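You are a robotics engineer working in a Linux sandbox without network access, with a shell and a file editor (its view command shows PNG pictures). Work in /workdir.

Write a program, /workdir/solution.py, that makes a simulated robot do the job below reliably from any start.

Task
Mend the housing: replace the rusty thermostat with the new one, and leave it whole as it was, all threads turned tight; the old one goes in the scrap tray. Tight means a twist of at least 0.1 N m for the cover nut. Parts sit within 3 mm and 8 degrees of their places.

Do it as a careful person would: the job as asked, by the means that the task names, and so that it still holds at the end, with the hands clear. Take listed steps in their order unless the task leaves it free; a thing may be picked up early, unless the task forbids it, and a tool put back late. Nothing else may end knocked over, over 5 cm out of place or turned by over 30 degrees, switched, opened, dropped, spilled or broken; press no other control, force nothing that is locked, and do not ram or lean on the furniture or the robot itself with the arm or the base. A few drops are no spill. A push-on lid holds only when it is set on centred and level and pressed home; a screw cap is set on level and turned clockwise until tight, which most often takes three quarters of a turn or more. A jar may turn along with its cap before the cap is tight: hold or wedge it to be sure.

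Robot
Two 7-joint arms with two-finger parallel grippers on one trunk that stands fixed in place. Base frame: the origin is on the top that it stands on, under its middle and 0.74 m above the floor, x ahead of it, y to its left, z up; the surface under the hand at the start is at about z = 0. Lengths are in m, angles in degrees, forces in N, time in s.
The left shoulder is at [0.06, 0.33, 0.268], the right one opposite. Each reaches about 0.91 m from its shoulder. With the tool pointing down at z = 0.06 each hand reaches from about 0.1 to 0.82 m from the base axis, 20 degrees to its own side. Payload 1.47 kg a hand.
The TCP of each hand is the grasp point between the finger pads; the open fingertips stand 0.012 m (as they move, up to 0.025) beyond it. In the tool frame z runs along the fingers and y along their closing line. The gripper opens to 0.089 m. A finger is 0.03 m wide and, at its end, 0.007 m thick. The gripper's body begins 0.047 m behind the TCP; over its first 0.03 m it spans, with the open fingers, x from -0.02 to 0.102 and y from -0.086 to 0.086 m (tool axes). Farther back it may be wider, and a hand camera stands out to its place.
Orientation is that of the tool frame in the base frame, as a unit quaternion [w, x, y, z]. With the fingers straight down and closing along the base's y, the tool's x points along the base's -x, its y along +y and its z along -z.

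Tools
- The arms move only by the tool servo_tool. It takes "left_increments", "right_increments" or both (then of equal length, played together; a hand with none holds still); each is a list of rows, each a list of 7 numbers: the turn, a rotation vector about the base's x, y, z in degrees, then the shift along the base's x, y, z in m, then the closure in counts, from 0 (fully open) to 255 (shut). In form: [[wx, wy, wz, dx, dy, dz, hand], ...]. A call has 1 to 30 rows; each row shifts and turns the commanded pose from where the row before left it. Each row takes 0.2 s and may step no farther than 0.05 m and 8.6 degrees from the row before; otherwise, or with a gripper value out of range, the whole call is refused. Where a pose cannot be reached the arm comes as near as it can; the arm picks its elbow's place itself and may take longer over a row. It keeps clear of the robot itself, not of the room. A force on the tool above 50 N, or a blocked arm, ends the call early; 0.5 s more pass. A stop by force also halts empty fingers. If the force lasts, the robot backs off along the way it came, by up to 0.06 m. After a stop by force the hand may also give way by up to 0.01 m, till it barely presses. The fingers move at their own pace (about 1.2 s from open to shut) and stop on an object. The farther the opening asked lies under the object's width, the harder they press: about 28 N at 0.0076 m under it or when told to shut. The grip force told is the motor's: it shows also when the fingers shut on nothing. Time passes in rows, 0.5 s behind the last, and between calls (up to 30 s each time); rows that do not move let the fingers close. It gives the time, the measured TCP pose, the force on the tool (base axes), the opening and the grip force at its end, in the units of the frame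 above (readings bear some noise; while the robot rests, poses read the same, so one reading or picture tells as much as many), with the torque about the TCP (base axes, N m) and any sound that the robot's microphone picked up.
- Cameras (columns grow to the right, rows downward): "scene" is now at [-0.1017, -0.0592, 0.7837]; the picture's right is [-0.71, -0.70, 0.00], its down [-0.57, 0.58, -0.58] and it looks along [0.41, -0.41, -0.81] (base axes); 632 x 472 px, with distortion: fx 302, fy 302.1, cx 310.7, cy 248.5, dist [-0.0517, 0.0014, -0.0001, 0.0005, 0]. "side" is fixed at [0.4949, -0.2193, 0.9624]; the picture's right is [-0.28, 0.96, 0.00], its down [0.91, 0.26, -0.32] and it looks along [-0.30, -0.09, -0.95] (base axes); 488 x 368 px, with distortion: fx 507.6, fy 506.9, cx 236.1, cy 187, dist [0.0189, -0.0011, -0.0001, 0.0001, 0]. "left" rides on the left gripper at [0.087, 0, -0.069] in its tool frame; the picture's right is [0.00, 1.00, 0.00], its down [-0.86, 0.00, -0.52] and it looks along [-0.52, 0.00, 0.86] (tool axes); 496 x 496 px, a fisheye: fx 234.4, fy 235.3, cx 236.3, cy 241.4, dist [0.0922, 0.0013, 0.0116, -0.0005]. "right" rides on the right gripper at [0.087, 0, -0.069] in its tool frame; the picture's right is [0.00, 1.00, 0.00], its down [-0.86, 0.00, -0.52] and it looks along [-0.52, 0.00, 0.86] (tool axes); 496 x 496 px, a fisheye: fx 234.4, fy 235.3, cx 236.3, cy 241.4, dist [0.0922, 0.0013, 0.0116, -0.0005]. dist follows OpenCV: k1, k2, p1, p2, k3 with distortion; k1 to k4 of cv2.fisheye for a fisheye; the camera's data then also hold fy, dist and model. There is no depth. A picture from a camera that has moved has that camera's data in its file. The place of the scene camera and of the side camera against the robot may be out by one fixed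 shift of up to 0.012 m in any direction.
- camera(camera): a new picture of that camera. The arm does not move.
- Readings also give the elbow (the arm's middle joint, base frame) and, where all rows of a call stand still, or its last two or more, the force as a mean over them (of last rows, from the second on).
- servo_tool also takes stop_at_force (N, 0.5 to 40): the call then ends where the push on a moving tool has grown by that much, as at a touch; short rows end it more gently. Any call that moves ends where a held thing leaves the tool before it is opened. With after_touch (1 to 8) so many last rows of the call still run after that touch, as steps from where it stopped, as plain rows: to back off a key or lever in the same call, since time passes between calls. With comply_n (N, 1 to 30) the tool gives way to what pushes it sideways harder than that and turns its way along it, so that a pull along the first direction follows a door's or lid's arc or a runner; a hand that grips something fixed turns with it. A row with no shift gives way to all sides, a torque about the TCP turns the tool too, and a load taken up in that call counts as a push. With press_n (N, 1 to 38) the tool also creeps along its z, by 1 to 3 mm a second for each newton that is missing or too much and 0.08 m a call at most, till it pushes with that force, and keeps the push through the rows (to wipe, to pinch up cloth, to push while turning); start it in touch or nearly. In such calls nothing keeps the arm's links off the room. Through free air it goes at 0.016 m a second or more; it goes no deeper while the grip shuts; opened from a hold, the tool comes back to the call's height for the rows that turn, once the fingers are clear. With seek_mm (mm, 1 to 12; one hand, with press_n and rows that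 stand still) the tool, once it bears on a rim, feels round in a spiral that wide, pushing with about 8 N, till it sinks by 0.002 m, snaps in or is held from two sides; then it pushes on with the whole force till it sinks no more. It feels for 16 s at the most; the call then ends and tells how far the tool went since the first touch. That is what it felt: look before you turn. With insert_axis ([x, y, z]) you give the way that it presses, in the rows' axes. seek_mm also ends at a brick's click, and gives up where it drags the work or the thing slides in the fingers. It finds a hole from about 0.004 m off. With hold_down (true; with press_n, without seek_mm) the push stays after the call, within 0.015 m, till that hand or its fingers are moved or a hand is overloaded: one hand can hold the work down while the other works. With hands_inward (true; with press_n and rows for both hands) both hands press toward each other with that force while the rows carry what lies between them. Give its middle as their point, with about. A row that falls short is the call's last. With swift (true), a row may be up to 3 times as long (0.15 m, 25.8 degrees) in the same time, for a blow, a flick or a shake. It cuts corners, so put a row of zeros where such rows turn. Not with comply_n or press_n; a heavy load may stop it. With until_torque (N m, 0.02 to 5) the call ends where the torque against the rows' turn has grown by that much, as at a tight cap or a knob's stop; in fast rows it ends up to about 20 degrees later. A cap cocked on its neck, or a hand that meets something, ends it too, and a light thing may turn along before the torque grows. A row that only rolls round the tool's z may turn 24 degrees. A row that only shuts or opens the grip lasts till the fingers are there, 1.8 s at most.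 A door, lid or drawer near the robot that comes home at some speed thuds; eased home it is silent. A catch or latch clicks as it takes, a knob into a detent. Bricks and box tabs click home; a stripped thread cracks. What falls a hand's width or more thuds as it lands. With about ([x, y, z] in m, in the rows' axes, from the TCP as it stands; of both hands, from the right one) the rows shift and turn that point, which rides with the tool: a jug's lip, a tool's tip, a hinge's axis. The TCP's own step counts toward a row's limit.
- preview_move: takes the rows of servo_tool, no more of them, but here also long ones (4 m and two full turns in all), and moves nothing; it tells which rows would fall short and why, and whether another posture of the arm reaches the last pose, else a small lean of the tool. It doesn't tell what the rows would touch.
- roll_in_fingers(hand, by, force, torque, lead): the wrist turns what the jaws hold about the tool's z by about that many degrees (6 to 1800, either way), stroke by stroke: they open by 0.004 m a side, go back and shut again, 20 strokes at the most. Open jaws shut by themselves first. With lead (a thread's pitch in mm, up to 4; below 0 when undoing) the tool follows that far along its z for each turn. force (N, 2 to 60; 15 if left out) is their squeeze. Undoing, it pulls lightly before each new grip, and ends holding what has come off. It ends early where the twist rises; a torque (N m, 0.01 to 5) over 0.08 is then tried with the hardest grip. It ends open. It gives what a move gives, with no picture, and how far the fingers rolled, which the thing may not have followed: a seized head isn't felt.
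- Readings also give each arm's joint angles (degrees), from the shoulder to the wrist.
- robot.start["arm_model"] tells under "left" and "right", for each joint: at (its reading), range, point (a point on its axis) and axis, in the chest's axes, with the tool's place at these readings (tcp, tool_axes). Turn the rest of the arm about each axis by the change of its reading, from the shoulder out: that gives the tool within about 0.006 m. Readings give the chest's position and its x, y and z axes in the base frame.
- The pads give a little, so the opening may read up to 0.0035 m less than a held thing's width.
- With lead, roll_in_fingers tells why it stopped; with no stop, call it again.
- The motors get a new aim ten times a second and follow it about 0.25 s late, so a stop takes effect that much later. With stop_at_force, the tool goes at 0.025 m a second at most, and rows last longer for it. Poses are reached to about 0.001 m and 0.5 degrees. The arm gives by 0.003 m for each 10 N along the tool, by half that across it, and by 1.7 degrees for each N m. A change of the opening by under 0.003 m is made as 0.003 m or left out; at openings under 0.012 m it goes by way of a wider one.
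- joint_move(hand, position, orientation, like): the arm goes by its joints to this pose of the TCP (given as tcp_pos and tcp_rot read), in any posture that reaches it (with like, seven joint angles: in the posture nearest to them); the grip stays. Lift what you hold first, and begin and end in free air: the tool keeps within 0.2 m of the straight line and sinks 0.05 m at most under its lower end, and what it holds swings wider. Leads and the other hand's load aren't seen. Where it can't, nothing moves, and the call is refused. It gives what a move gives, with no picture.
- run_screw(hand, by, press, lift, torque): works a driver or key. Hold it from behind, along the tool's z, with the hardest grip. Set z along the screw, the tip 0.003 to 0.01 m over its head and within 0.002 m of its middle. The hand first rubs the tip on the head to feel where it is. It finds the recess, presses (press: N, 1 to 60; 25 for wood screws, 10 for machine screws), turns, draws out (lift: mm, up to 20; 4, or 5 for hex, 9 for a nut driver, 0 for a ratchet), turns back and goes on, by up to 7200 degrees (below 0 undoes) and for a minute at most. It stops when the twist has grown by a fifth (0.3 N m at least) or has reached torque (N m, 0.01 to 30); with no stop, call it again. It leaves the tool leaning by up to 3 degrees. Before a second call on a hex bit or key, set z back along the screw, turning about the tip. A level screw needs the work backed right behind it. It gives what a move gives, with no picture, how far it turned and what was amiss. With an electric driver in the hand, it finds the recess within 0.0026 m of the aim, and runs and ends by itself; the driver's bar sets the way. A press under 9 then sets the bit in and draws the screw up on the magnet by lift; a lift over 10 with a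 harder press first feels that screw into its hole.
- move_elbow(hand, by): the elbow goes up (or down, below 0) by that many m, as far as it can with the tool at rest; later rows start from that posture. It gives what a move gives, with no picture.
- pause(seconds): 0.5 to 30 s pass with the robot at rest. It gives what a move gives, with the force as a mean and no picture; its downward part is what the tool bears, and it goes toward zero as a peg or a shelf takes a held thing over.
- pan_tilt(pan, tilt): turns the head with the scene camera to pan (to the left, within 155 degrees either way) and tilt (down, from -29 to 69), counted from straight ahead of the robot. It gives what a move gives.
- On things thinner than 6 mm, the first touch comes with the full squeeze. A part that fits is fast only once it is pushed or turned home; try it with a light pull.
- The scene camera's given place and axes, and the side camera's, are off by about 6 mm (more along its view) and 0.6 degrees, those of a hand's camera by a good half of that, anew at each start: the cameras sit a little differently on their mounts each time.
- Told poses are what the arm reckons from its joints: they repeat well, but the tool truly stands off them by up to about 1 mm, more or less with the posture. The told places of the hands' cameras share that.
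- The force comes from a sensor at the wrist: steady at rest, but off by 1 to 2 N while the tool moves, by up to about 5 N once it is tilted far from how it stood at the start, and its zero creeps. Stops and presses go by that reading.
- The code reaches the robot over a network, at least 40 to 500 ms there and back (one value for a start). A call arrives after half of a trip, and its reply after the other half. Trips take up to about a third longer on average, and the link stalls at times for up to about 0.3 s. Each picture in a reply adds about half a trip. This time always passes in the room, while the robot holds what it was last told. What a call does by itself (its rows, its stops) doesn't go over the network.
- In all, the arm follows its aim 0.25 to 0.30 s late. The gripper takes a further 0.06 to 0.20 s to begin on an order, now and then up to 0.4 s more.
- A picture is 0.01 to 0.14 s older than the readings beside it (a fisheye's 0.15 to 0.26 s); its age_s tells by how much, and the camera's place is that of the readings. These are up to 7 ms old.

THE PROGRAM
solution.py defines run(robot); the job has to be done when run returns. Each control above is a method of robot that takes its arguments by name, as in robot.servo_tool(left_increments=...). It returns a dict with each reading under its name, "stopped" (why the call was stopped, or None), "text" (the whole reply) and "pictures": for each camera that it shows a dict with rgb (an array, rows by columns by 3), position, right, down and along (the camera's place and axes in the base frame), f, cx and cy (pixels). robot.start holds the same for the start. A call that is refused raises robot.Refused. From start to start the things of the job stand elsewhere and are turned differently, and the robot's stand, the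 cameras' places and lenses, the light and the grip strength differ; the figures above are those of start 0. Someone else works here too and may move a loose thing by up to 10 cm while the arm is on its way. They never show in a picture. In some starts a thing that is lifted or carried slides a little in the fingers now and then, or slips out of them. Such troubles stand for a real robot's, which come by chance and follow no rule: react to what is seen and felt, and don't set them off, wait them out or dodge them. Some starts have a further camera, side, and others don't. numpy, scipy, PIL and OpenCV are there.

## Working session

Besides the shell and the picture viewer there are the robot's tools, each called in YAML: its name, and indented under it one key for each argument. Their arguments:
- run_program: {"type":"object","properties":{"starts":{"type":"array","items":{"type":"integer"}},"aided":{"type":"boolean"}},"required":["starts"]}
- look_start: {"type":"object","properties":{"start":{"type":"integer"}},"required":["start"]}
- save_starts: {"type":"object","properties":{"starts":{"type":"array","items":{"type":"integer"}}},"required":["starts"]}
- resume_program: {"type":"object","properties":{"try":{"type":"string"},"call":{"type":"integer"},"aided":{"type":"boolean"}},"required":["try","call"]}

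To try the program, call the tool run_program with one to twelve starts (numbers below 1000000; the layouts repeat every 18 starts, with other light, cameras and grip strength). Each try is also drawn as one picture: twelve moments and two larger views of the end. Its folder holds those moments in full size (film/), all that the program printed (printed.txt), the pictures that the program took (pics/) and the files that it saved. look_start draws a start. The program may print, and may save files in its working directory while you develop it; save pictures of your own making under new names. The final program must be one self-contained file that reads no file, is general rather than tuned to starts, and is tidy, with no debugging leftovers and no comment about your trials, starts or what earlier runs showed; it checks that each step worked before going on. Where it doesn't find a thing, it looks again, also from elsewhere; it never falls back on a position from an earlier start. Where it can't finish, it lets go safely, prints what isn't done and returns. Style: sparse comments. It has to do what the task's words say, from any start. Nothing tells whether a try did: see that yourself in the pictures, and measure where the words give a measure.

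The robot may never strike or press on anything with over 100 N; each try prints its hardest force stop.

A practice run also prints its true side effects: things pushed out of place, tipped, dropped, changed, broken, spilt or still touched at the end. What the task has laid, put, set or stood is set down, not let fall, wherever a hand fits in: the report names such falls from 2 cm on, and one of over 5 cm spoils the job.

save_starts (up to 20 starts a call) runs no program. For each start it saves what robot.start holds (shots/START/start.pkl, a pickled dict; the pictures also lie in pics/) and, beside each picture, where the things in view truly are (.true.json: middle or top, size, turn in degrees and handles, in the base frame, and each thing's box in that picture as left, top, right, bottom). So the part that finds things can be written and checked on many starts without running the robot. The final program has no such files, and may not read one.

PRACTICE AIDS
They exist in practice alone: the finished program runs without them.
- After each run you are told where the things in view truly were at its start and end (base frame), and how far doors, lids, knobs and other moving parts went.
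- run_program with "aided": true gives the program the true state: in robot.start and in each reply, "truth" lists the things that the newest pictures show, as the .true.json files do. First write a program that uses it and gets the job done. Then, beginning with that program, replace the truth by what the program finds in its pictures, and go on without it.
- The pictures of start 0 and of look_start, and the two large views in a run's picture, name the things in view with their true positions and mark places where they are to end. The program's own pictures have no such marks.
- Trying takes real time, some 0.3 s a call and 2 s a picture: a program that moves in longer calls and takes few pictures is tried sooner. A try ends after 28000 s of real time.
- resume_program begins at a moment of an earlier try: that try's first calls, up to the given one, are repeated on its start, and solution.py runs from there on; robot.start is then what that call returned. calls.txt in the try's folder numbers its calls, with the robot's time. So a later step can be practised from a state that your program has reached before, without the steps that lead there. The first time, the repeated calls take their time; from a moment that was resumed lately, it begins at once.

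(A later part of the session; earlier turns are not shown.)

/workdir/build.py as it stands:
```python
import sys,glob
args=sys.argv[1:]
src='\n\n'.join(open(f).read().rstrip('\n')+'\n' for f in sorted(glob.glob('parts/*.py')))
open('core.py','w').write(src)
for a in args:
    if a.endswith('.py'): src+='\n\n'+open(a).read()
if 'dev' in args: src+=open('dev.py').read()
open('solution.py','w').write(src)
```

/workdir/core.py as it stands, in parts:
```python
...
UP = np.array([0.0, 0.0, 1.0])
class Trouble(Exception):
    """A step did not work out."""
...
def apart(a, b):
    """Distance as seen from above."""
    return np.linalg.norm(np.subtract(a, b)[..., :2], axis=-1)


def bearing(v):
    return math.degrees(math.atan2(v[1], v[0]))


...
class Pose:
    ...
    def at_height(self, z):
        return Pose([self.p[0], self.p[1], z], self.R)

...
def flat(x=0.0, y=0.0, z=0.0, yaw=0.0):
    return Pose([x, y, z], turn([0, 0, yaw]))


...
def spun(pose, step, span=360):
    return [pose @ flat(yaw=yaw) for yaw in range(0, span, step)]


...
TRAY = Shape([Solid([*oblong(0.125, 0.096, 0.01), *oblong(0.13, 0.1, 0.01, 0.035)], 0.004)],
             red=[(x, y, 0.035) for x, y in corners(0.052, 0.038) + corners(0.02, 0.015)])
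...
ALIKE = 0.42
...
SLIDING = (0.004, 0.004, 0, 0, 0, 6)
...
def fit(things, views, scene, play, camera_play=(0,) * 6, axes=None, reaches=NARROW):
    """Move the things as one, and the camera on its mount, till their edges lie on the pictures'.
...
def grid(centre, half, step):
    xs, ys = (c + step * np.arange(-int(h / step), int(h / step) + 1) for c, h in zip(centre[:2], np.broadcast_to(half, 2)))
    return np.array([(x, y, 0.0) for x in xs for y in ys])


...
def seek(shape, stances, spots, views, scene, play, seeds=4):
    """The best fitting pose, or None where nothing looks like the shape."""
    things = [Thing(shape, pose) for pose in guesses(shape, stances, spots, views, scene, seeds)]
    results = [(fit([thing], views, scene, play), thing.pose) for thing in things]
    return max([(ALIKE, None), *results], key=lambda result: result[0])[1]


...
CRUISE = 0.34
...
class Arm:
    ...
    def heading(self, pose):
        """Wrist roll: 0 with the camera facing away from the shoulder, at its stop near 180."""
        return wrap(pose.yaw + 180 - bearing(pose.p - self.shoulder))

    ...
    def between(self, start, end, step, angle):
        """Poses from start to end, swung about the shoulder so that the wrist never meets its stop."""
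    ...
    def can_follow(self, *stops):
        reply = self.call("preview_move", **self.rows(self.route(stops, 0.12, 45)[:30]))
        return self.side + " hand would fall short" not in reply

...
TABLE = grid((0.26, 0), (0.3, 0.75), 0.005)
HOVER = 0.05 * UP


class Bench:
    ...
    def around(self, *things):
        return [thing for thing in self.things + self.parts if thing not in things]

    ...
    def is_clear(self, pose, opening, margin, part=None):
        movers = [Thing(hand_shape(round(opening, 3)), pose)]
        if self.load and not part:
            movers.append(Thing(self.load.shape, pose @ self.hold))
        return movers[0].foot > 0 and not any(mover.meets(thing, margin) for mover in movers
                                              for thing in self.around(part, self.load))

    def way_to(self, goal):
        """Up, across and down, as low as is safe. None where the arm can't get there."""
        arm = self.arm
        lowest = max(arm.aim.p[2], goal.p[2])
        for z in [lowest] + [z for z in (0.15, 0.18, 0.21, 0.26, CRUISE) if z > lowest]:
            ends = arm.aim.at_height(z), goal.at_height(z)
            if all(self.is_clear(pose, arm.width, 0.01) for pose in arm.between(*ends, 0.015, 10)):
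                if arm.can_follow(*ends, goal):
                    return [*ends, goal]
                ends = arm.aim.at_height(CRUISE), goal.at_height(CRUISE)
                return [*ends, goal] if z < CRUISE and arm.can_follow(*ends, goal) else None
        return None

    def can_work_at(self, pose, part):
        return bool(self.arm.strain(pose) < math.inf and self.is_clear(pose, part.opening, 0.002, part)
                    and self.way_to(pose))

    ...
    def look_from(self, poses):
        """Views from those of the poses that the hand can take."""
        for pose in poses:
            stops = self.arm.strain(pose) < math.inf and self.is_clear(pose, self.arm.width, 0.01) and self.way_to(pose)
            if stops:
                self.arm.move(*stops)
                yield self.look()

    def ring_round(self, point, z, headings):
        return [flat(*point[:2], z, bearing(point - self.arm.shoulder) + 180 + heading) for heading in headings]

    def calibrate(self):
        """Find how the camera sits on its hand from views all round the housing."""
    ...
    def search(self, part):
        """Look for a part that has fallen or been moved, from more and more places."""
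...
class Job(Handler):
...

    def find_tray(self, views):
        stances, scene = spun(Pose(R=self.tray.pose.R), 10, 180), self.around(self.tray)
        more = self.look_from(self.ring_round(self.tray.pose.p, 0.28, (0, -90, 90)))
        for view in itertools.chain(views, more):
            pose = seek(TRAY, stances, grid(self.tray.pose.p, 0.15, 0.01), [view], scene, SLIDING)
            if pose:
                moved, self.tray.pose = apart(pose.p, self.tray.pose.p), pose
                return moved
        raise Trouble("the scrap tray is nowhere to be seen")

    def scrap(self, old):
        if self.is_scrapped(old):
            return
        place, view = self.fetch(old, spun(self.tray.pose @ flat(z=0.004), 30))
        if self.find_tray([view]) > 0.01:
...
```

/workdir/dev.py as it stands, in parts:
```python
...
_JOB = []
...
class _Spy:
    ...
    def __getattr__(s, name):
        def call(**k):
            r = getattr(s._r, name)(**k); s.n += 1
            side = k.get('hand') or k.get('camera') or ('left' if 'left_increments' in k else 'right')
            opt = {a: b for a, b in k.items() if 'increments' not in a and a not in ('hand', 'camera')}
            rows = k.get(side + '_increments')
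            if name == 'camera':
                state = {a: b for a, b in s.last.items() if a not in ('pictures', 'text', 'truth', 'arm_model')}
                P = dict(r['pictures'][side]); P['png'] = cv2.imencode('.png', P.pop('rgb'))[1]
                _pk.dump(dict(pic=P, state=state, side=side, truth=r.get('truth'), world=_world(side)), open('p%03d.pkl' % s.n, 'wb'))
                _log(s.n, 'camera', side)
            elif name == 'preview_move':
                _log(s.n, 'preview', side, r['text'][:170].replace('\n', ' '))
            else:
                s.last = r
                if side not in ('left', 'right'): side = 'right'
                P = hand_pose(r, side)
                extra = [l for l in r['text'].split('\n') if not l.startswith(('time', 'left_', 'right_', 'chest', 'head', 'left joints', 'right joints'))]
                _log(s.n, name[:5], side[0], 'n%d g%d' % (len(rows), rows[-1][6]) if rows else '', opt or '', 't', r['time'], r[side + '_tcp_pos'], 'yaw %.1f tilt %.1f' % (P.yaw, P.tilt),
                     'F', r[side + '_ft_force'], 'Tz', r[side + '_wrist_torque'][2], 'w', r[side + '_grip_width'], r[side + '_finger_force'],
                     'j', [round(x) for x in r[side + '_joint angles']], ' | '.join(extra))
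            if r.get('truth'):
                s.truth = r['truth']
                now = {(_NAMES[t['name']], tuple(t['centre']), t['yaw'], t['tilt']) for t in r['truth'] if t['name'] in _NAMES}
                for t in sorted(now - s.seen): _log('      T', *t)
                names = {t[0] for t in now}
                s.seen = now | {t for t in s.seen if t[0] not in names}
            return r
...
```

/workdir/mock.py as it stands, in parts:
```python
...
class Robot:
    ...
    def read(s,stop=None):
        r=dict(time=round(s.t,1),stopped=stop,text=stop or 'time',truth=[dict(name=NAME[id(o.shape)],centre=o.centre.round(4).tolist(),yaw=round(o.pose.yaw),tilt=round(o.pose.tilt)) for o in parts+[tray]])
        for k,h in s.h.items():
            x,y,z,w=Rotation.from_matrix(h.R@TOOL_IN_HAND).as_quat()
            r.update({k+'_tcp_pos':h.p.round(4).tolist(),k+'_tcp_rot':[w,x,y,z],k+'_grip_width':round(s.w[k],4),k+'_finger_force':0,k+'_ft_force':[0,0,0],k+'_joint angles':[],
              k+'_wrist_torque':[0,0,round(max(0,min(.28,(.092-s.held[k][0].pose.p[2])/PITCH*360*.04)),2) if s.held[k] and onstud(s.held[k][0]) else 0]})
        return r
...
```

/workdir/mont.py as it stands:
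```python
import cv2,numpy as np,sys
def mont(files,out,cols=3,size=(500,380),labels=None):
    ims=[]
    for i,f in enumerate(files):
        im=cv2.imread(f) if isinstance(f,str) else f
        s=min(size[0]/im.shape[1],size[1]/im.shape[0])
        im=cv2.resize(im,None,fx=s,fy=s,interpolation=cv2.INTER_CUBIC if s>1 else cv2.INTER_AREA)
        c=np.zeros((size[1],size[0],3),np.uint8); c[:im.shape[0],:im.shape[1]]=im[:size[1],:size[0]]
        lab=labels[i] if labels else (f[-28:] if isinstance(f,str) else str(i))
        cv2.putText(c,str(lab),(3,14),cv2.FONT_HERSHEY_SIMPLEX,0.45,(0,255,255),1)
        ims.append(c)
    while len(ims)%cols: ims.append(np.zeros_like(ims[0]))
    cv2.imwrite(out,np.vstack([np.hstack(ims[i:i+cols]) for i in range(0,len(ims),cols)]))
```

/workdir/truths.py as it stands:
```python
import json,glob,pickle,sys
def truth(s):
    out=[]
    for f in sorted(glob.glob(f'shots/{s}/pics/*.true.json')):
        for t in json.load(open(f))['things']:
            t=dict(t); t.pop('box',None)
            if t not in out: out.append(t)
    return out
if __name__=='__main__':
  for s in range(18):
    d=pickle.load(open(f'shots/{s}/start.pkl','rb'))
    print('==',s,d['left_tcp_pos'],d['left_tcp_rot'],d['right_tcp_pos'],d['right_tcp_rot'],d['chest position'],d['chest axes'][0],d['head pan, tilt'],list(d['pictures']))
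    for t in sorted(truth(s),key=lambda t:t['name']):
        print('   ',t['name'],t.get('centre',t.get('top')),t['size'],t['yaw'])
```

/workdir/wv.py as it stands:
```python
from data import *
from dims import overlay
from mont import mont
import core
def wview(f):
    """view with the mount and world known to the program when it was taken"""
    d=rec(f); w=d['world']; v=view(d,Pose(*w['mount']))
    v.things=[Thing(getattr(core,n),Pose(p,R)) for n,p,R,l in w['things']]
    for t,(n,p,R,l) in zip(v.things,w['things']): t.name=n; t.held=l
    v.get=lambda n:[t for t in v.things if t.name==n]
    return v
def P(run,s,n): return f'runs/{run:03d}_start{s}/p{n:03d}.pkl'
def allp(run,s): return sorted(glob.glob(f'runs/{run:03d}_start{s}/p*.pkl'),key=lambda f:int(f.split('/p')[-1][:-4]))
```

View /workdir/tmp/m.png

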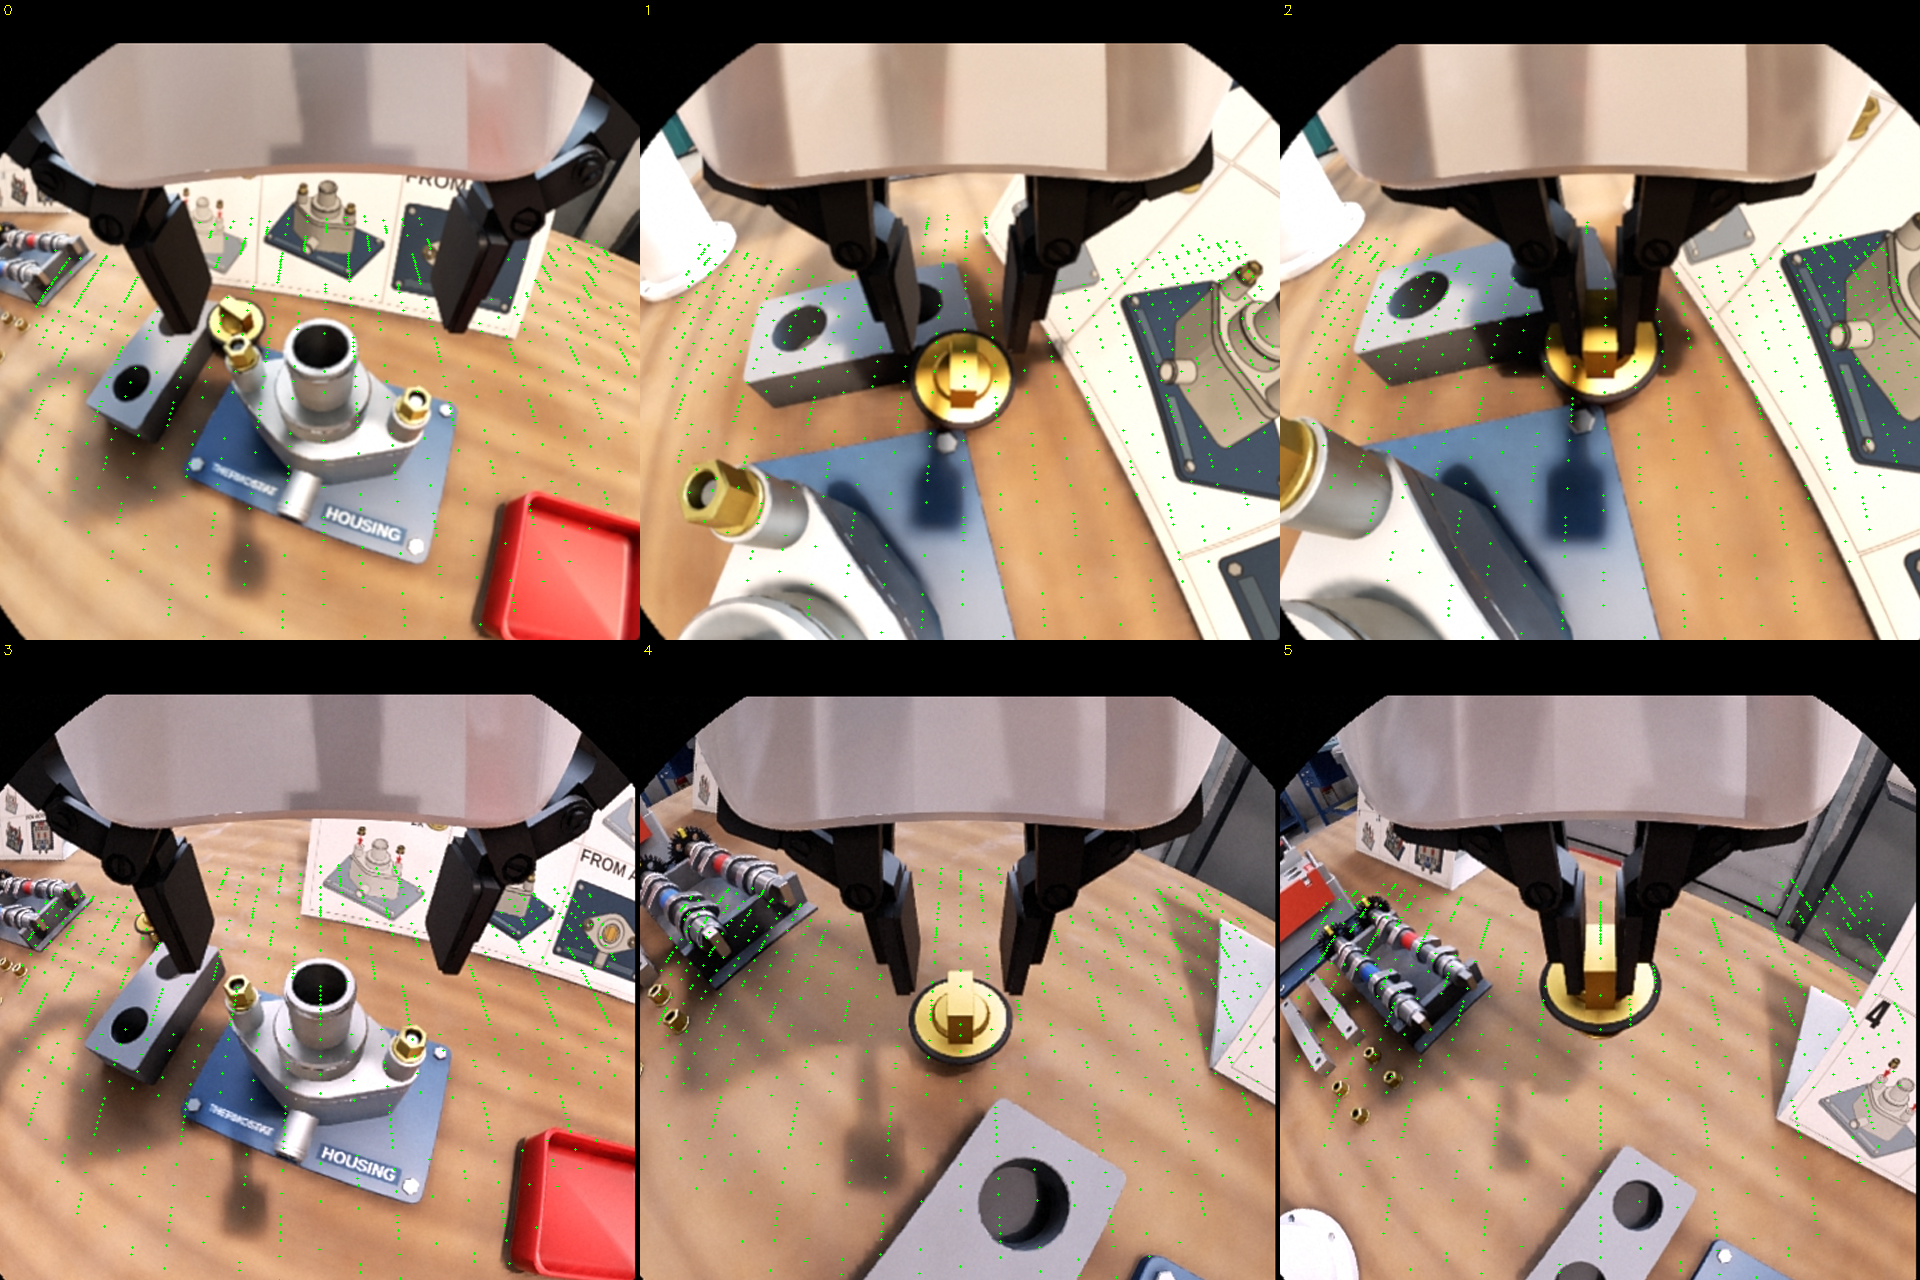

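```bash
cd /workdir; grep -v '^      T' runs/016_start0/log.txt | grep -B17 '>> tight' | cut -c1-215 | sed 's/tilt [0-9.]* //; s/j \[[^]]*\]//'; grep -v '^      T' runs/016_start0/log.txt | grep -A7 '>> lower nut' | tail -17 | cut -c1-250| sed 's/j \[[^]]*\]//'
```

```text
389 servo r n1 g255  t 626.5 [0.2603, -0.3678, 0.1194] yaw -116.7 F [-0.5, 0.5, 2.4] Tz -0.02 w 0.0128 27.8  
390 servo r n23 g255 {'until_torque': 0.08} t 633.7 [0.2602, -0.3681, 0.1189] yaw 62.9 F [-0.4, 0.7, 2.6] Tz -0.03 w 0.0132 28.3  
391 servo r n1 g186  t 635.5 [0.2602, -0.368, 0.1189] yaw 62.9 F [1.0, 0.5, -0.8] Tz -0.01 w 0.0244 0.1  
392 servo r n8 g186  t 637.7 [0.2601, -0.3674, 0.1188] yaw -116.6 F [0.7, 0.9, -0.5] Tz 0.0 w 0.0244 0.1  
393 servo r n1 g255  t 639.1 [0.2603, -0.3674, 0.1192] yaw -116.7 F [1.3, 0.2, 1.8] Tz -0.02 w 0.0128 28.0  
394 servo r n23 g255 {'until_torque': 0.08} t 640.1 [0.2603, -0.3675, 0.1191] yaw -121.7 F [1.3, 0.1, 0.0] Tz -0.07 w 0.0132 27.5  stopped in row 3 (right hand): the torqu
395 pause r  {'seconds': 0.5} t 641.2 [0.2603, -0.3675, 0.1191] yaw -121.6 F [0.8, -0.2, -0.7] Tz -0.03 w 0.0132 28.5  
396 servo r n1 g255  t 642.0 [0.2603, -0.3676, 0.1191] yaw -123.1 F [0.5, 0.1, -0.3] Tz 0.14 w 0.0132 28.0  
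397 pause r  {'seconds': 0.5} t 643.1 [0.2603, -0.3676, 0.1191] yaw -123.3 F [0.8, 0.2, -0.6] Tz -0.01 w 0.0132 27.4  
398 servo r n1 g255  t 643.9 [0.2603, -0.3676, 0.1191] yaw -125.0 F [0.6, 0.3, 0.1] Tz 0.1 w 0.0132 28.7  
399 pause r  {'seconds': 0.5} t 645.0 [0.2603, -0.3676, 0.1191] yaw -125.1 F [1.1, 0.1, -0.6] Tz 0.02 w 0.0132 28.0  
400 servo r n1 g255  t 645.8 [0.2603, -0.3677, 0.1191] yaw -126.9 F [1.2, 0.5, -0.9] Tz 0.16 w 0.0132 28.0  
401 pause r  {'seconds': 0.5} t 646.9 [0.2603, -0.3677, 0.1191] yaw -127.0 F [1.2, 0.4, -1.0] Tz 0.08 w 0.0132 27.4  
402 servo r n1 g255  t 647.7 [0.2603, -0.3677, 0.1191] yaw -128.8 F [0.4, -0.4, -0.4] Tz 0.23 w 0.0132 27.9  
403 pause r  {'seconds': 0.5} t 648.8 [0.2603, -0.3677, 0.1191] yaw -129.1 F [0.8, 0.3, -0.6] Tz 0.18 w 0.0132 27.7  
404 servo r n1 g255  t 649.6 [0.2602, -0.3677, 0.1191] yaw -130.7 F [0.0, -0.2, -0.1] Tz 0.22 w 0.0132 27.6  
405 pause r  {'seconds': 0.5} t 650.7 [0.2603, -0.3677, 0.1191] yaw -131.0 F [0.0, 0.1, 0.1] Tz 0.25 w 0.0132 27.5  
>> tight [-0.04, -0.02, 0.01, 0.07, 0.16999999999999998, 0.24] 0.092
--
485 servo r n1 g186  t 773.5 [0.2599, -0.2717, 0.1205] yaw 119.6 F [1.2, -0.2, -0.5] Tz -0.01 w 0.0244 0.1  
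486 servo r n8 g186  t 775.7 [0.2608, -0.2715, 0.12] yaw -60.0 F [0.8, 0.1, -0.7] Tz -0.01 w 0.0244 0.1  
487 servo r n1 g255  t 777.1 [0.2603, -0.2719, 0.1202] yaw -60.1 F [-0.2, -1.3, 1.4] Tz 0.0 w 0.0132 27.6  
488 servo r n8 g255 {'until_torque': 0.08} t 779.7 [0.2599, -0.272, 0.1197] yaw 119.3 F [-0.5, -0.5, 3.2] Tz 0.01 w 0.0132 27.4  
489 servo r n1 g186  t 780.9 [0.2606, -0.2713, 0.119] yaw 119.6 F [1.1, -0.4, -0.5] Tz 0.0 w 0.0244 0.0  
490 servo r n8 g186  t 783.1 [0.2608, -0.2716, 0.1195] yaw -60.1 F [1.2, -0.4, -0.6] Tz -0.01 w 0.0244 0.0  
491 servo r n1 g255  t 784.6 [0.2602, -0.2717, 0.1197] yaw -60.3 F [-1.0, -1.3, 1.2] Tz 0.0 w 0.0132 28.1  
492 servo r n23 g255 {'until_torque': 0.08} t 790.5 [0.26, -0.2718, 0.1192] yaw 119.9 F [1.0, -0.1, -0.4] Tz -0.06 w 0.0132 28.1  stopped in row 23 (right hand): the torque gre
493 pause r  {'seconds': 0.5} t 791.6 [0.26, -0.2718, 0.1192] yaw 120.0 F [1.1, -0.1, -0.3] Tz -0.03 w 0.0132 27.4  
494 servo r n1 g255  t 792.4 [0.26, -0.2718, 0.1192] yaw 118.2 F [0.9, -0.2, -0.4] Tz 0.09 w 0.0132 28.3  
495 pause r  {'seconds': 0.5} t 793.5 [0.26, -0.2718, 0.1192] yaw 118.2 F [1.3, 0.1, -0.6] Tz 0.03 w 0.0128 27.4  
496 servo r n1 g255  t 794.3 [0.26, -0.2718, 0.1192] yaw 116.2 F [1.0, 0.1, -0.6] Tz 0.11 w 0.0128 27.8  
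497 pause r  {'seconds': 0.5} t 795.3 [0.26, -0.2718, 0.1192] yaw 116.1 F [0.8, 0.0, -0.6] Tz 0.04 w 0.0128 27.9  
498 servo r n1 g255  t 796.2 [0.26, -0.2717, 0.1192] yaw 114.4 F [0.8, -0.1, -0.2] Tz 0.14 w 0.0132 28.2  
499 pause r  {'seconds': 0.5} t 797.2 [0.26, -0.2717, 0.1192] yaw 114.2 F [1.2, 0.0, -0.3] Tz 0.06 w 0.0132 27.6  
500 servo r n1 g255  t 798.1 [0.26, -0.2717, 0.1192] yaw 112.4 F [1.4, 0.1, -0.6] Tz 0.17 w 0.0132 27.5  
501 pause r  {'seconds': 0.5} t 799.1 [0.26, -0.2717, 0.1192] yaw 112.3 F [1.1, 0.2, -0.5] Tz 0.18 w 0.0132 27.5  
>> tight [-0.009999999999999998, 0.05, 0.06, 0.08, 0.19999999999999998] 0.093
>> lower nut [0. 0. 0.] 0.098 [-0.14 -0.12  0.1 ]
332 servo r n8 g255  t 528.5 [0.2601, -0.3676, 0.1262] yaw 59.9 tilt 0.1 F [0.7, 0.3, -1.1] Tz -0.02 w 0.0132 28.1  
333 servo r n10 g255 {'stop_at_force': 5} t 530.2 [0.2601, -0.3677, 0.1262] yaw 60.3 tilt 0.1 F [0.6, 0.5, -1.2] Tz -0.03 w 0.0132 28.0  stopped in row 6 (right hand): the force on the tool changed by as much as was a
334 servo r n1 g255  t 531.0 [0.26, -0.3677, 0.1262] yaw 59.2 tilt 0.3 F [0.3, 0.5, -0.8] Tz 0.01 w 0.0132 27.9  
335 servo r n1 g186  t 532.0 [0.26, -0.3677, 0.1261] yaw 59.2 tilt 0.3 F [0.4, 0.8, -0.8] Tz 0.0 w 0.0244 0.0  
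336 servo r n10 g186 {'stop_at_force': 8} t 534.6 [0.2601, -0.3677, 0.176] yaw 59.2 tilt 0.3 F [0.9, 0.4, -1.0] Tz 0.01 w 0.0244 0.0  
337 preview right every row is in reach
338 preview right every row is in reach
--
>> lower nut [0. 0. 0.] 0.001 [ 0.16 -0.46  0.  ]
434 servo r n8 g255  t 692.0 [0.2602, -0.2719, 0.1276] yaw 119.8 tilt 0.3 F [1.1, -0.5, -0.7] Tz 0.0 w 0.0132 28.1  
435 servo r n10 g255 {'stop_at_force': 5} t 693.6 [0.2602, -0.2719, 0.1276] yaw 120.0 tilt 0.3 F [0.9, 0.0, -0.9] Tz -0.02 w 0.0132 28.3  stopped in row 5 (right hand): the force on the tool changed by as much as was 
436 servo r n1 g255  t 694.4 [0.2602, -0.2719, 0.1276] yaw 120.0 tilt 0.3 F [1.1, 0.3, -0.7] Tz -0.02 w 0.0132 28.2  
437 servo r n1 g186  t 695.6 [0.2603, -0.2719, 0.1276] yaw 119.7 tilt 0.3 F [0.9, 0.3, -0.4] Tz -0.02 w 0.0244 0.0  
438 servo r n10 g186 {'stop_at_force': 8} t 698.2 [0.2604, -0.2716, 0.1778] yaw 119.7 tilt 0.3 F [0.7, 0.1, -0.6] Tz -0.02 w 0.0244 0.0  
439 preview right every row is in reach
440 preview right every row is in reach
```

```bash
cd /workdir && python3 - <<'E'
import re
def sub(f,a,b):
    s=open(f).read(); assert s.count(a)==1,(f,a,s.count(a)); open(f,'w').write(s.replace(a,b))
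open('ed.py','w').write('''import re
def sub(f,a,b):
    f=f if "." in f else f"parts/{f}.py"
    s=open(f).read(); assert s.count(a)==1,(f,a,s.count(a)); open(f,"w").write(s.replace(a,b))
def redef(f,name,new):
    """replace a def (method or function) by name"""
    f=f if "." in f else f"parts/{f}.py"
    s=open(f).read(); m=re.search(r"^( *)def %s\\(.*\\n(?:(?:\\1 .*)?\\n)*"%name,s,re.M); assert m,(f,name)
    tail=re.search(r"\\n*$",m.group(0)).group(0)
    open(f,"w").write(s[:m.start()]+(new.strip("\\n")+tail if new else "")+s[m.end():])
''')
from ed import *
redef('30_arm','strain','''
    def headed(self, point, heading):
        return flat(*point, bearing(point - self.shoulder) + 180 + heading)

    def raised(self, pose, z):
        """The pose as near to that height as the arm's length allows."""
        ceiling = math.sqrt(max(0.0, 0.71 ** 2 - apart(pose(0.25 * UP), self.shoulder) ** 2))
        return pose.at_height(max(pose.p[2], min(z, ceiling)))

    def strain(self, pose):
        """Grows toward the limits of reach and roll, and near the trunk and the other arm."""
        reach, bulk = apart(pose(0.25 * UP), self.shoulder), pose([[0, 0, 0.1], [-0.087, 0, 0.07]])
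        limits = np.array([0.178 / reach, math.hypot(reach, pose.p[2]) / 0.725, abs(self.heading(pose)) / 168,
                           0.135 / apart(bulk, self.shoulder * [1, -1, 1]).min(), 0.07 / apart(bulk, 0).min()])
        return 10 * (limits ** 4).sum() + pose.tilt / 10 if limits.max() < 1 else math.inf
''')
redef('50_bench','way_to','''
    def way_to(self, goal):
        """Up, across and down, as low as is safe; failing that, by the middle, where the wrist turns freely."""
        arm, start = self.arm, self.arm.aim
        lowest = max(start.p[2], goal.p[2])
        for headings in ([], [arm.heading(start), arm.heading(goal)]):
            ways = ([arm.raised(start, z), *(arm.headed(MIDDLE + z * UP, heading) for heading in headings),
                     arm.raised(goal, z), goal] for z in [lowest] + [z for z in LEVELS if z > lowest])
            clear = (way for way in ways if all(self.is_clear(pose, arm.width, 0.01)
                                                for leg in itertools.pairwise(way[:-1])
                                                for pose in arm.between(*leg, 0.015, 10)))
            for way in itertools.islice(clear, 2):
                if arm.can_follow(*way):
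                    return way
        return None
''')
sub('50_bench','HOVER = 0.05 * UP\n','MIDDLE = np.array([0.28, 0.0, 0.0])\nLEVELS = (0.15, 0.18, 0.21, 0.26, CRUISE)\nHOVER = 0.05 * UP\n')
redef('50_bench','ring_round','''
    def ring_round(self, point, z, headings):
        return [self.arm.headed(np.array([*point[:2], z]), heading) for heading in headings]
''')
redef('70_job','find_tray','''
    def find_tray(self, views):
        """Gives how far the tray has moved."""
        tray, scene, before = self.tray, self.around(self.tray), self.tray.pose
        if fit([tray], views, scene, SLIDING) > ALIKE + 0.08:
            return apart(tray.pose.p, before.p)
        tray.pose = before
        for view in self.look_from(self.ring_round((before.p + MIDDLE) / 2, 0.3, (0, -90, 90))):
            pose = seek(TRAY, spun(Pose(), 10, 180), grid(before.p, 0.15, 0.01), [view], scene, SLIDING)
            if pose:
                tray.pose = pose
                return math.inf
        raise Trouble("the scrap tray is nowhere to be seen")
''')
sub('dev.py',"if side not in ('left', 'right'): side = 'right'","if name == 'pause' and _JOB: side = _JOB[0].arm.side")
E
python3 build.py dev; grep -n "in tray" -B3 -A3 mock.py | cut -c1-260; time python3 mock.py 2 | tail -5
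```

```text
done
MOCK 2 [] ('FAIL', [True, np.True_, True, False], array([ 0.26, -0.02,  0.  ]), array([ 0.19, -0.22,  0.  ]), array([ 0.26, -0.02,  0.03])) t 702
real	0m28.292s
user	0m27.762s
sys	0m0.323s
```

```bash
cd /workdir; cat mock.py
```

```text
"""Crude kinematic stand-in for the robot (development only). usage: mock.py seed [events]"""
import os,sys; os.environ['OMP_NUM_THREADS']='1'; os.environ['OPENBLAS_NUM_THREADS']='1'
sys.path.insert(0,'/workdir')
from truths import truth
seed=int(sys.argv[1]); EV=sys.argv[2:]
T={t['name']:t for t in truth(seed%18)+truth(seed%18+18)+truth(seed%18+36)}
os.makedirs('/workdir/tmp/mock%d'%seed,exist_ok=True); os.chdir('/workdir/tmp/mock%d'%seed)
import solution as M
from solution import *
cv2.setNumThreads(1)
rng=np.random.default_rng(seed)
def bare(t,others,m): return not any(Thing(t.shape,t.pose).meets(o,m) for o in others) and not any(o.touches(t.centre[None],m)[0] for o in others)
COLS=[Thing(Shape([prism(ring(r),0,h,.01)]),flat(x,y)) for x,y,r,h in((.06,.33,.063,.33),(.06,-.33,.063,.33),(0,0,.05,.11))]
if seed<18:
    H=flat(*T['outlet cover']['centre'][:2],0,-90)
    g=lambda n,dy=0:flat(*T[n]['centre'][:2],0,T[n]['yaw']+dy)
    tray=Thing(TRAY,g('scrap tray')); leaf=Thing(LEAFLET,g('thermostat housing leaflet')); new=Thing(NEW,g('new thermostat',90).at_height(max(0,T['new thermostat']['foot_top_z'][0])))
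    housing=Thing(HOUSING,H); rack=Thing(RACK,flat(H.p[0]+.015,H.p[1]+.165))
else:
    while True:
        H=flat(rng.choice([.21,.26,.26,.31]),rng.choice([-.32,-.27,-.22,-.17,-.12,-.07,-.02,.03,.08]),0,-90)
        if apart(H.p,[.06,-.33,0])>=.199: break
    housing=Thing(HOUSING,H); rack=Thing(RACK,flat(H.p[0]+.015,H.p[1]+.165)); got=[housing,rack]+COLS
    def put(shape,f,m):
        while True:
            t=Thing(shape,f())
            if t.pose.p[0]>.07 and min(apart(t.pose.p,c.pose.p) for c in COLS)>.13 and apart(t.pose.p,COLS[1].pose.p)>.15 and bare(t,got,m): got.append(t); return t
    leaf=put(LEAFLET,lambda:flat(H.p[0]+rng.uniform(.22,.31),H.p[1]+rng.uniform(-.08,.08),0,rng.uniform(-110,-70)),.01)
    tray=put(TRAY,lambda:flat(H.p[0]+rng.uniform(-.15,.08),H.p[1]+rng.uniform(-.25,-.03),0,rng.uniform(-125,-55)),.005)
    new=put(NEW,lambda:flat(H.p[0]+rng.uniform(-.18,.11),H.p[1]+rng.uniform(-.12,.27),0,rng.uniform(0,360)),.002)
cover=Thing(COVER,H@flat(z=.062)); old=Thing(OLD,H@flat(z=.033,yaw=90)); nuts=[Thing(NUT,H@flat(x,0,.092,30)) for x in STUDS]
parts=[cover,old,new]+nuts; world=[housing,rack,tray,leaf]+parts
NAME={id(COVER):'outlet cover',id(OLD):'rusty thermostat',id(NEW):'new thermostat',id(NUT):'cover nut',id(TRAY):'scrap tray'}
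K=np.array([[234.4,0,236.3],[0,235.3,241.4],[0,0,1]]); DI=np.array([0.0922,0.0013,0.0116,-0.0005])
uv=np.stack(np.meshgrid(np.arange(496.),np.arange(496.)),-1).reshape(-1,2); q=(uv-K[:2,2])/[234.4,235.3]; rd=np.linalg.norm(q,axis=1)
th=np.linspace(0,1.5,500); th=np.interp(rd,th*(1+DI[0]*th**2+DI[1]*th**4+DI[2]*th**6+DI[3]*th**8),th)
RAYS=np.c_[unit(q)*np.sin(th)[:,None],np.cos(th)]
BASE={id(HOUSING):(170,170,168),id(COVER):(185,183,180),id(NUT):(200,165,70),id(NEW):(215,180,80),id(OLD):(95,52,32),id(TRAY):(200,50,48),id(RACK):(130,132,138),id(LEAFLET):(225,218,205)}
def render(cam):
    d=RAYS@cam.R.T; t=np.where(d[:,2]<-.01,-cam.p[2]/np.minimum(d[:,2],-.01),9); P=cam.p+d*t[:,None]
    im=np.where(((P[:,0]>-.04)&(P[:,0]<.7)&(abs(P[:,1])<.8))[:,None],np.array([190,145,100])*(1+.04*np.sin(P[:,:1]*200)),np.array([150,150,145.]))
    for o in world+COLS:
        e=o.pose.inverse()(cam.p); c=o.centre-cam.p; I=np.flatnonzero(c@c-(d@c)**2<o.shape.radius**2); dl=d[I]@o.pose.R
        for k,s in enumerate(o.shape.solids):
            c=s.centre-e; j=np.flatnonzero(c@c-(dl@c)**2<s.radius**2); i=I[j]
            if not len(i): continue
            den=dl[j]@s.planes[:,:3].T; x=-s.heights(e)/np.where(den==0,1e-12,den)
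            en=np.where(den<0,x,-9); f=en.argmax(1); en=en.max(1); hit=(en<np.where(den>0,x,9).min(1))&(en>0)&(en<t[i]+1e-6)
            i,j,f,en=i[hit],j[hit],f[hit],en[hit]; t[i]=en; p=e+dl[j]*en[:,None]; n=s.planes[f,:3]
            col=np.tile(np.array((70,100,150) if o is housing and k==0 else BASE.get(id(o.shape),(230,230,232)),float),(len(i),1))
            for x,y,z,r in {id(COVER):[(0,0,.062,.0123),(.048,0,.03,.005),(-.048,0,.03,.005)],id(NUT):[(0,0,.013,.0042),(0,0,0,.0042)],id(HOUSING):[(0,0,.062,.028)],id(RACK):[(.034,0,.032,.0175),(-.034,0,.032,.0175)]}.get(id(o.shape),[]):
                col[(abs(p[:,2]-z)<1e-5)&(np.hypot(p[:,0]-x,p[:,1]-y)<r)]=25
            if o.shape in(NEW,OLD): col[np.hypot(p[:,0],p[:,1])>.0236]=30
            im[i]=col*(.68+.3*(n@o.pose.R.T)@[.5,.4,.9])[:,None]*(1-.12*(k%2))
    im=cv2.GaussianBlur(im.reshape(496,496,3),(0,0),.7)+rng.normal(0,1.5,(496,496,3))
    return im.clip(0,255).astype(np.uint8)
def onstud(o,tol=.0013):
    return o.shape is NUT and o.pose.tilt<10 and min(apart(o.pose.p,H([x,0,0])) for x in STUDS)<tol and .09<o.pose.p[2]
def sink(o):
    p=o.pose.p; d=apart(p,H.p)
    if o.shape is NUT and onstud(o,.008): return (.0997 if onstud(o) else .1012)-p[2]
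    if o is cover and d<.02: return (.062 if d<.0012 and abs(wrap(o.pose.yaw+90,180))<1.5 else .101)-p[2]
    if o in(old,new) and d<.01: return (.033 if d<.0018 else .036)-p[2]
    c=o.centre*[1,1,0]+[0,0,.003]
    return max([0]+[z for t,z in((tray,.004),(housing,.008),(rack,.032)) if t.touches(c[None],0)[0]])-o.foot
def rest(o,tilt=None):
    if onstud(o) and o.pose.p[2]<.0998: return
    c=o.centre; t=o.pose.tilt
    tilts={id(NUT):(0,95,180),id(COVER):(0,107)}.get(id(o.shape),(0,66,125))
    tilt=min(tilts,key=lambda x:abs(x-t)) if tilt is None else tilts[tilt%len(tilts)]
    R=turn([0,0,bearing(o.pose.lean)])@turn([tilt,0,0]) if tilt else turn([0,0,o.pose.yaw])
    o.pose=Pose(c-R@o.shape.centre,R); o.pose=o.pose.shifted(sink(o)*UP)
def scatter(o,r):
    p0=o.pose
    for _ in range(500):
        o.pose=p0.shifted(np.r_[rng.uniform(-r,r,2),0])
        o.pose=o.pose.shifted(-o.foot*UP)
        if o.pose.p[0]>.08 and bare(o,[x for x in world+COLS if x is not o],.004): return
class Robot:
    class Refused(Exception): pass
    def __init__(s):
        s.h={'left':flat(.38,.08,.32),'right':flat(.38,-.3,.34)}; s.w={k:.0888 for k in s.h}; s.g=dict(s.w); s.held={k:None for k in s.h}; s.t=0; s.carries=0; s.grasps=0; s.done=set()
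        s.m={k:nudge(np.r_[rng.normal(0,.0025,3),rng.normal(0,.2,3)]) for k in s.h}; s.start=s.read()
    def read(s,stop=None):
        r=dict(time=round(s.t,1),stopped=stop,text=stop or 'time',truth=[dict(name=NAME[id(o.shape)],centre=o.centre.round(4).tolist(),yaw=round(o.pose.yaw),tilt=round(o.pose.tilt)) for o in parts+[tray]])
        for k,h in s.h.items():
            x,y,z,w=Rotation.from_matrix(h.R@TOOL_IN_HAND).as_quat()
            r.update({k+'_tcp_pos':h.p.round(4).tolist(),k+'_tcp_rot':[w,x,y,z],k+'_grip_width':round(s.w[k],4),k+'_finger_force':0,k+'_ft_force':[0,0,0],k+'_joint angles':[],
              k+'_wrist_torque':[0,0,round(max(0,min(.28,(.092-s.held[k][0].pose.p[2])/PITCH*360*.04)),2) if s.held[k] and onstud(s.held[k][0]) else 0]})
        return r
    def bad(s,k,h):
        sh=np.array([.06,.33 if k=='left' else -.33,0]); cam=h([-.1,0,.06]); o='left' if k=='right' else 'right'
        if not .18<apart(h(.25*UP),sh)<.71: return 'reach'
        if abs(wrap(h.yaw+180-bearing(h(.25*UP)-sh)))>178: return 'wrist'
        if min(apart(p,sh*[1,-1,1]) for p in(cam,h.p))<.14 or apart(h.p,s.h[o].p)<.2: return 'other arm'
        if apart(cam,sh)<.09: return 'itself'
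        if h.p[2]<.1 and min(apart(p,[.02,0,0]) for p in(cam,h.p))<.07: return 'trunk'
    def step(s,h,r): return Pose(h.p+r[3:6],turn(r[:3])@h.R)
    def preview_move(s,**k):
        (key,rows),=k.items(); k=key.split('_')[0]; h=s.h[k]; s.t+=.2; assert 0<len(rows)<=30
        assert sum(np.linalg.norm(r[:3]) for r in rows)<720
        for r in rows:
            h=s.step(h,r); b=s.bad(k,h)
            if b: return {k+' hand would fall short':b,'text':b}
        return {'text':'ok'}
    def pause(s,seconds): s.t+=seconds; return s.read()
    def move_elbow(s,hand,by): s.t+=1; return s.read()
    def camera(s,camera):
        told=s.h[camera]@Pose([-.087,0,.0703],TOOL_IN_HAND@Rotation.from_matrix(np.array([[0,1,0],[-.857,0,-.516],[-.516,0,.857]]).T).as_matrix())
        return dict(s.read(),pictures={camera:dict(rgb=render(told@s.m[camera]),position=told.p,right=told.R[:,0],down=told.R[:,1],along=told.R[:,2],f=234.4,fy=235.3,cx=236.3,cy=241.4,dist=DI)})
    def event(s,kind,n):
        for e in EV:
            if e.split(':')[0]==kind+str(n) and e not in s.done: s.done.add(e); note('EVENT',e); return e.split(':')+['0']
    def servo_tool(s,stop_at_force=None,until_torque=None,**k):
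        (key,rows),=k.items(); k=key.split('_')[0]; assert 0<len(rows)<=30; s.t+=.7
        for r in rows:
            roll=np.linalg.norm(np.cross(r[:3],s.h[k].R[:,2]))<.3 and np.linalg.norm(r[3:6])<.001
            assert np.linalg.norm(r[3:6])<=.05 and np.linalg.norm(r[:3])<=(24 if roll else 8.6) and 0<=r[6]<=255,r
            s.t+=.2; g=.0888*(1-r[6]/255); h0=s.h[k]; h=s.step(h0,r)
            if g>.001:
                s.w[k]=g
                if s.held[k]:
                    o=s.held[k][0]; s.held[k]=None
                    if -sink(o)>.005: print('MOCK: let fall',NAME[id(o.shape)],-sink(o))
                    rest(o)
            elif s.g[k]>.001:
                s.w[k]=0.
                for o in parts:
                    P=h0.inverse()(o.pose(o.shape.points)); P=P[(abs(P[:,0])<.015)&(abs(P[:,2])<.0234)&(abs(P[:,1])<s.g[k]/2+.001)]
                    if len(P)>10 and np.ptp(P[:,1])>s.w[k]:
                        s.w[k]=np.ptp(P[:,1])
                        if not onstud(o): o.pose=o.pose.shifted(-h0.R[:,1]*(P[:,1].max()+P[:,1].min())/2)
                        s.held[k]=[o,h0.inverse()@o.pose,o.pose.p.copy(),False]
            s.g[k]=g
            if s.bad(k,h): print('MOCK: fell short',s.bad(k,h)); return s.read()
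            load=s.held[k] and s.held[k][0]
            for i,o in enumerate(parts+[tray]):
                if o is not load and apart(o.centre,h.p)<.01 and h.p[2]<(.11 if o is tray else o.centre[2]+.05) and o.pose.p[2]<.02 and r[5]<0 and s.event('move',i): scatter(o,.07)
            hand=Thing(hand_shape(round(s.w[k],3)),h)
            hit=[o for o in world if o is not load and hand.meets(o,-.0003)]+(['table'] if hand.foot<-.0003 else [])
            if hit and r[5]<=0 and np.linalg.norm(r[:6])>0:
                if not stop_at_force: print('MOCK: COLLISION',[NAME.get(id(getattr(o,'shape',0)),'fixture') for o in hit],h.p)
                return s.read("force; the commanded pose now lies on the row's line")
            if load:
                p0=load.pose
                if onstud(load) and (p0.p[2]<.0995 or p0.p[2]<.0999 and r[2]<-1):
                    load.pose=p0@flat(z=r[2]*PITCH/360,yaw=r[2])
                    if (h@s.held[k][1]).p[2]-load.pose.p[2]>.002: return s.read("force; the commanded pose now lies on the row's line")
                    s.h[k]=h
                    if until_torque and load.pose.p[2]<.092-2*PITCH/360:
                        load.pose=load.pose.at_height(.092-2.5*PITCH/360); return s.read('the torque grew by the amount asked')
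                    continue
                load.pose=h@s.held[k][1]; d=sink(load)
                if d>1e-5 and r[5]<-1e-4:
                    if not stop_at_force and d>.002: print('MOCK: PRESSED',d)
                    s.h[k]=h.shifted(d*UP); load.pose=load.pose.shifted(d*UP)
                    return s.read("force; the commanded pose now lies on the row's line")
                if apart(load.pose.p,s.held[k][2])>.06 and not s.held[k][3]:
                    s.held[k][3]=True; s.carries+=1
                    if s.event('slide',s.carries): s.held[k][1]=s.held[k][1].shifted([0,0,-.006])
                    e=s.event('drop',s.carries)
                    if e:
                        s.held[k]=None; s.w[k]=0.; load.pose=flat(*load.pose.p[:2],0,0)@Pose(R=Rotation.random(random_state=rng).as_matrix()); rest(load,int(e[1])); scatter(load,.08); s.h[k]=h
                        return s.read('the held thing left the tool')
            s.h[k]=h
        return s.read()
R=Robot(); M.run(R)
ok=[apart(new.pose.p,H.p)<.002 and abs(new.pose.p[2]-.033)<.001 and abs(wrap(new.pose.yaw,180))<8,abs(cover.pose.p[2]-.062)<.001,all(.09<n.pose.p[2]<.092-2.4*PITCH/360 for n in nuts),bool(tray.touches((old.centre*[1,1,0]+.01*UP)[None],-.01)[0])]
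print('MOCK',seed,EV,'OK' if all(ok) else ('FAIL',ok,H.p,tray.pose.p,new.pose.p),'t',round(R.t))
```

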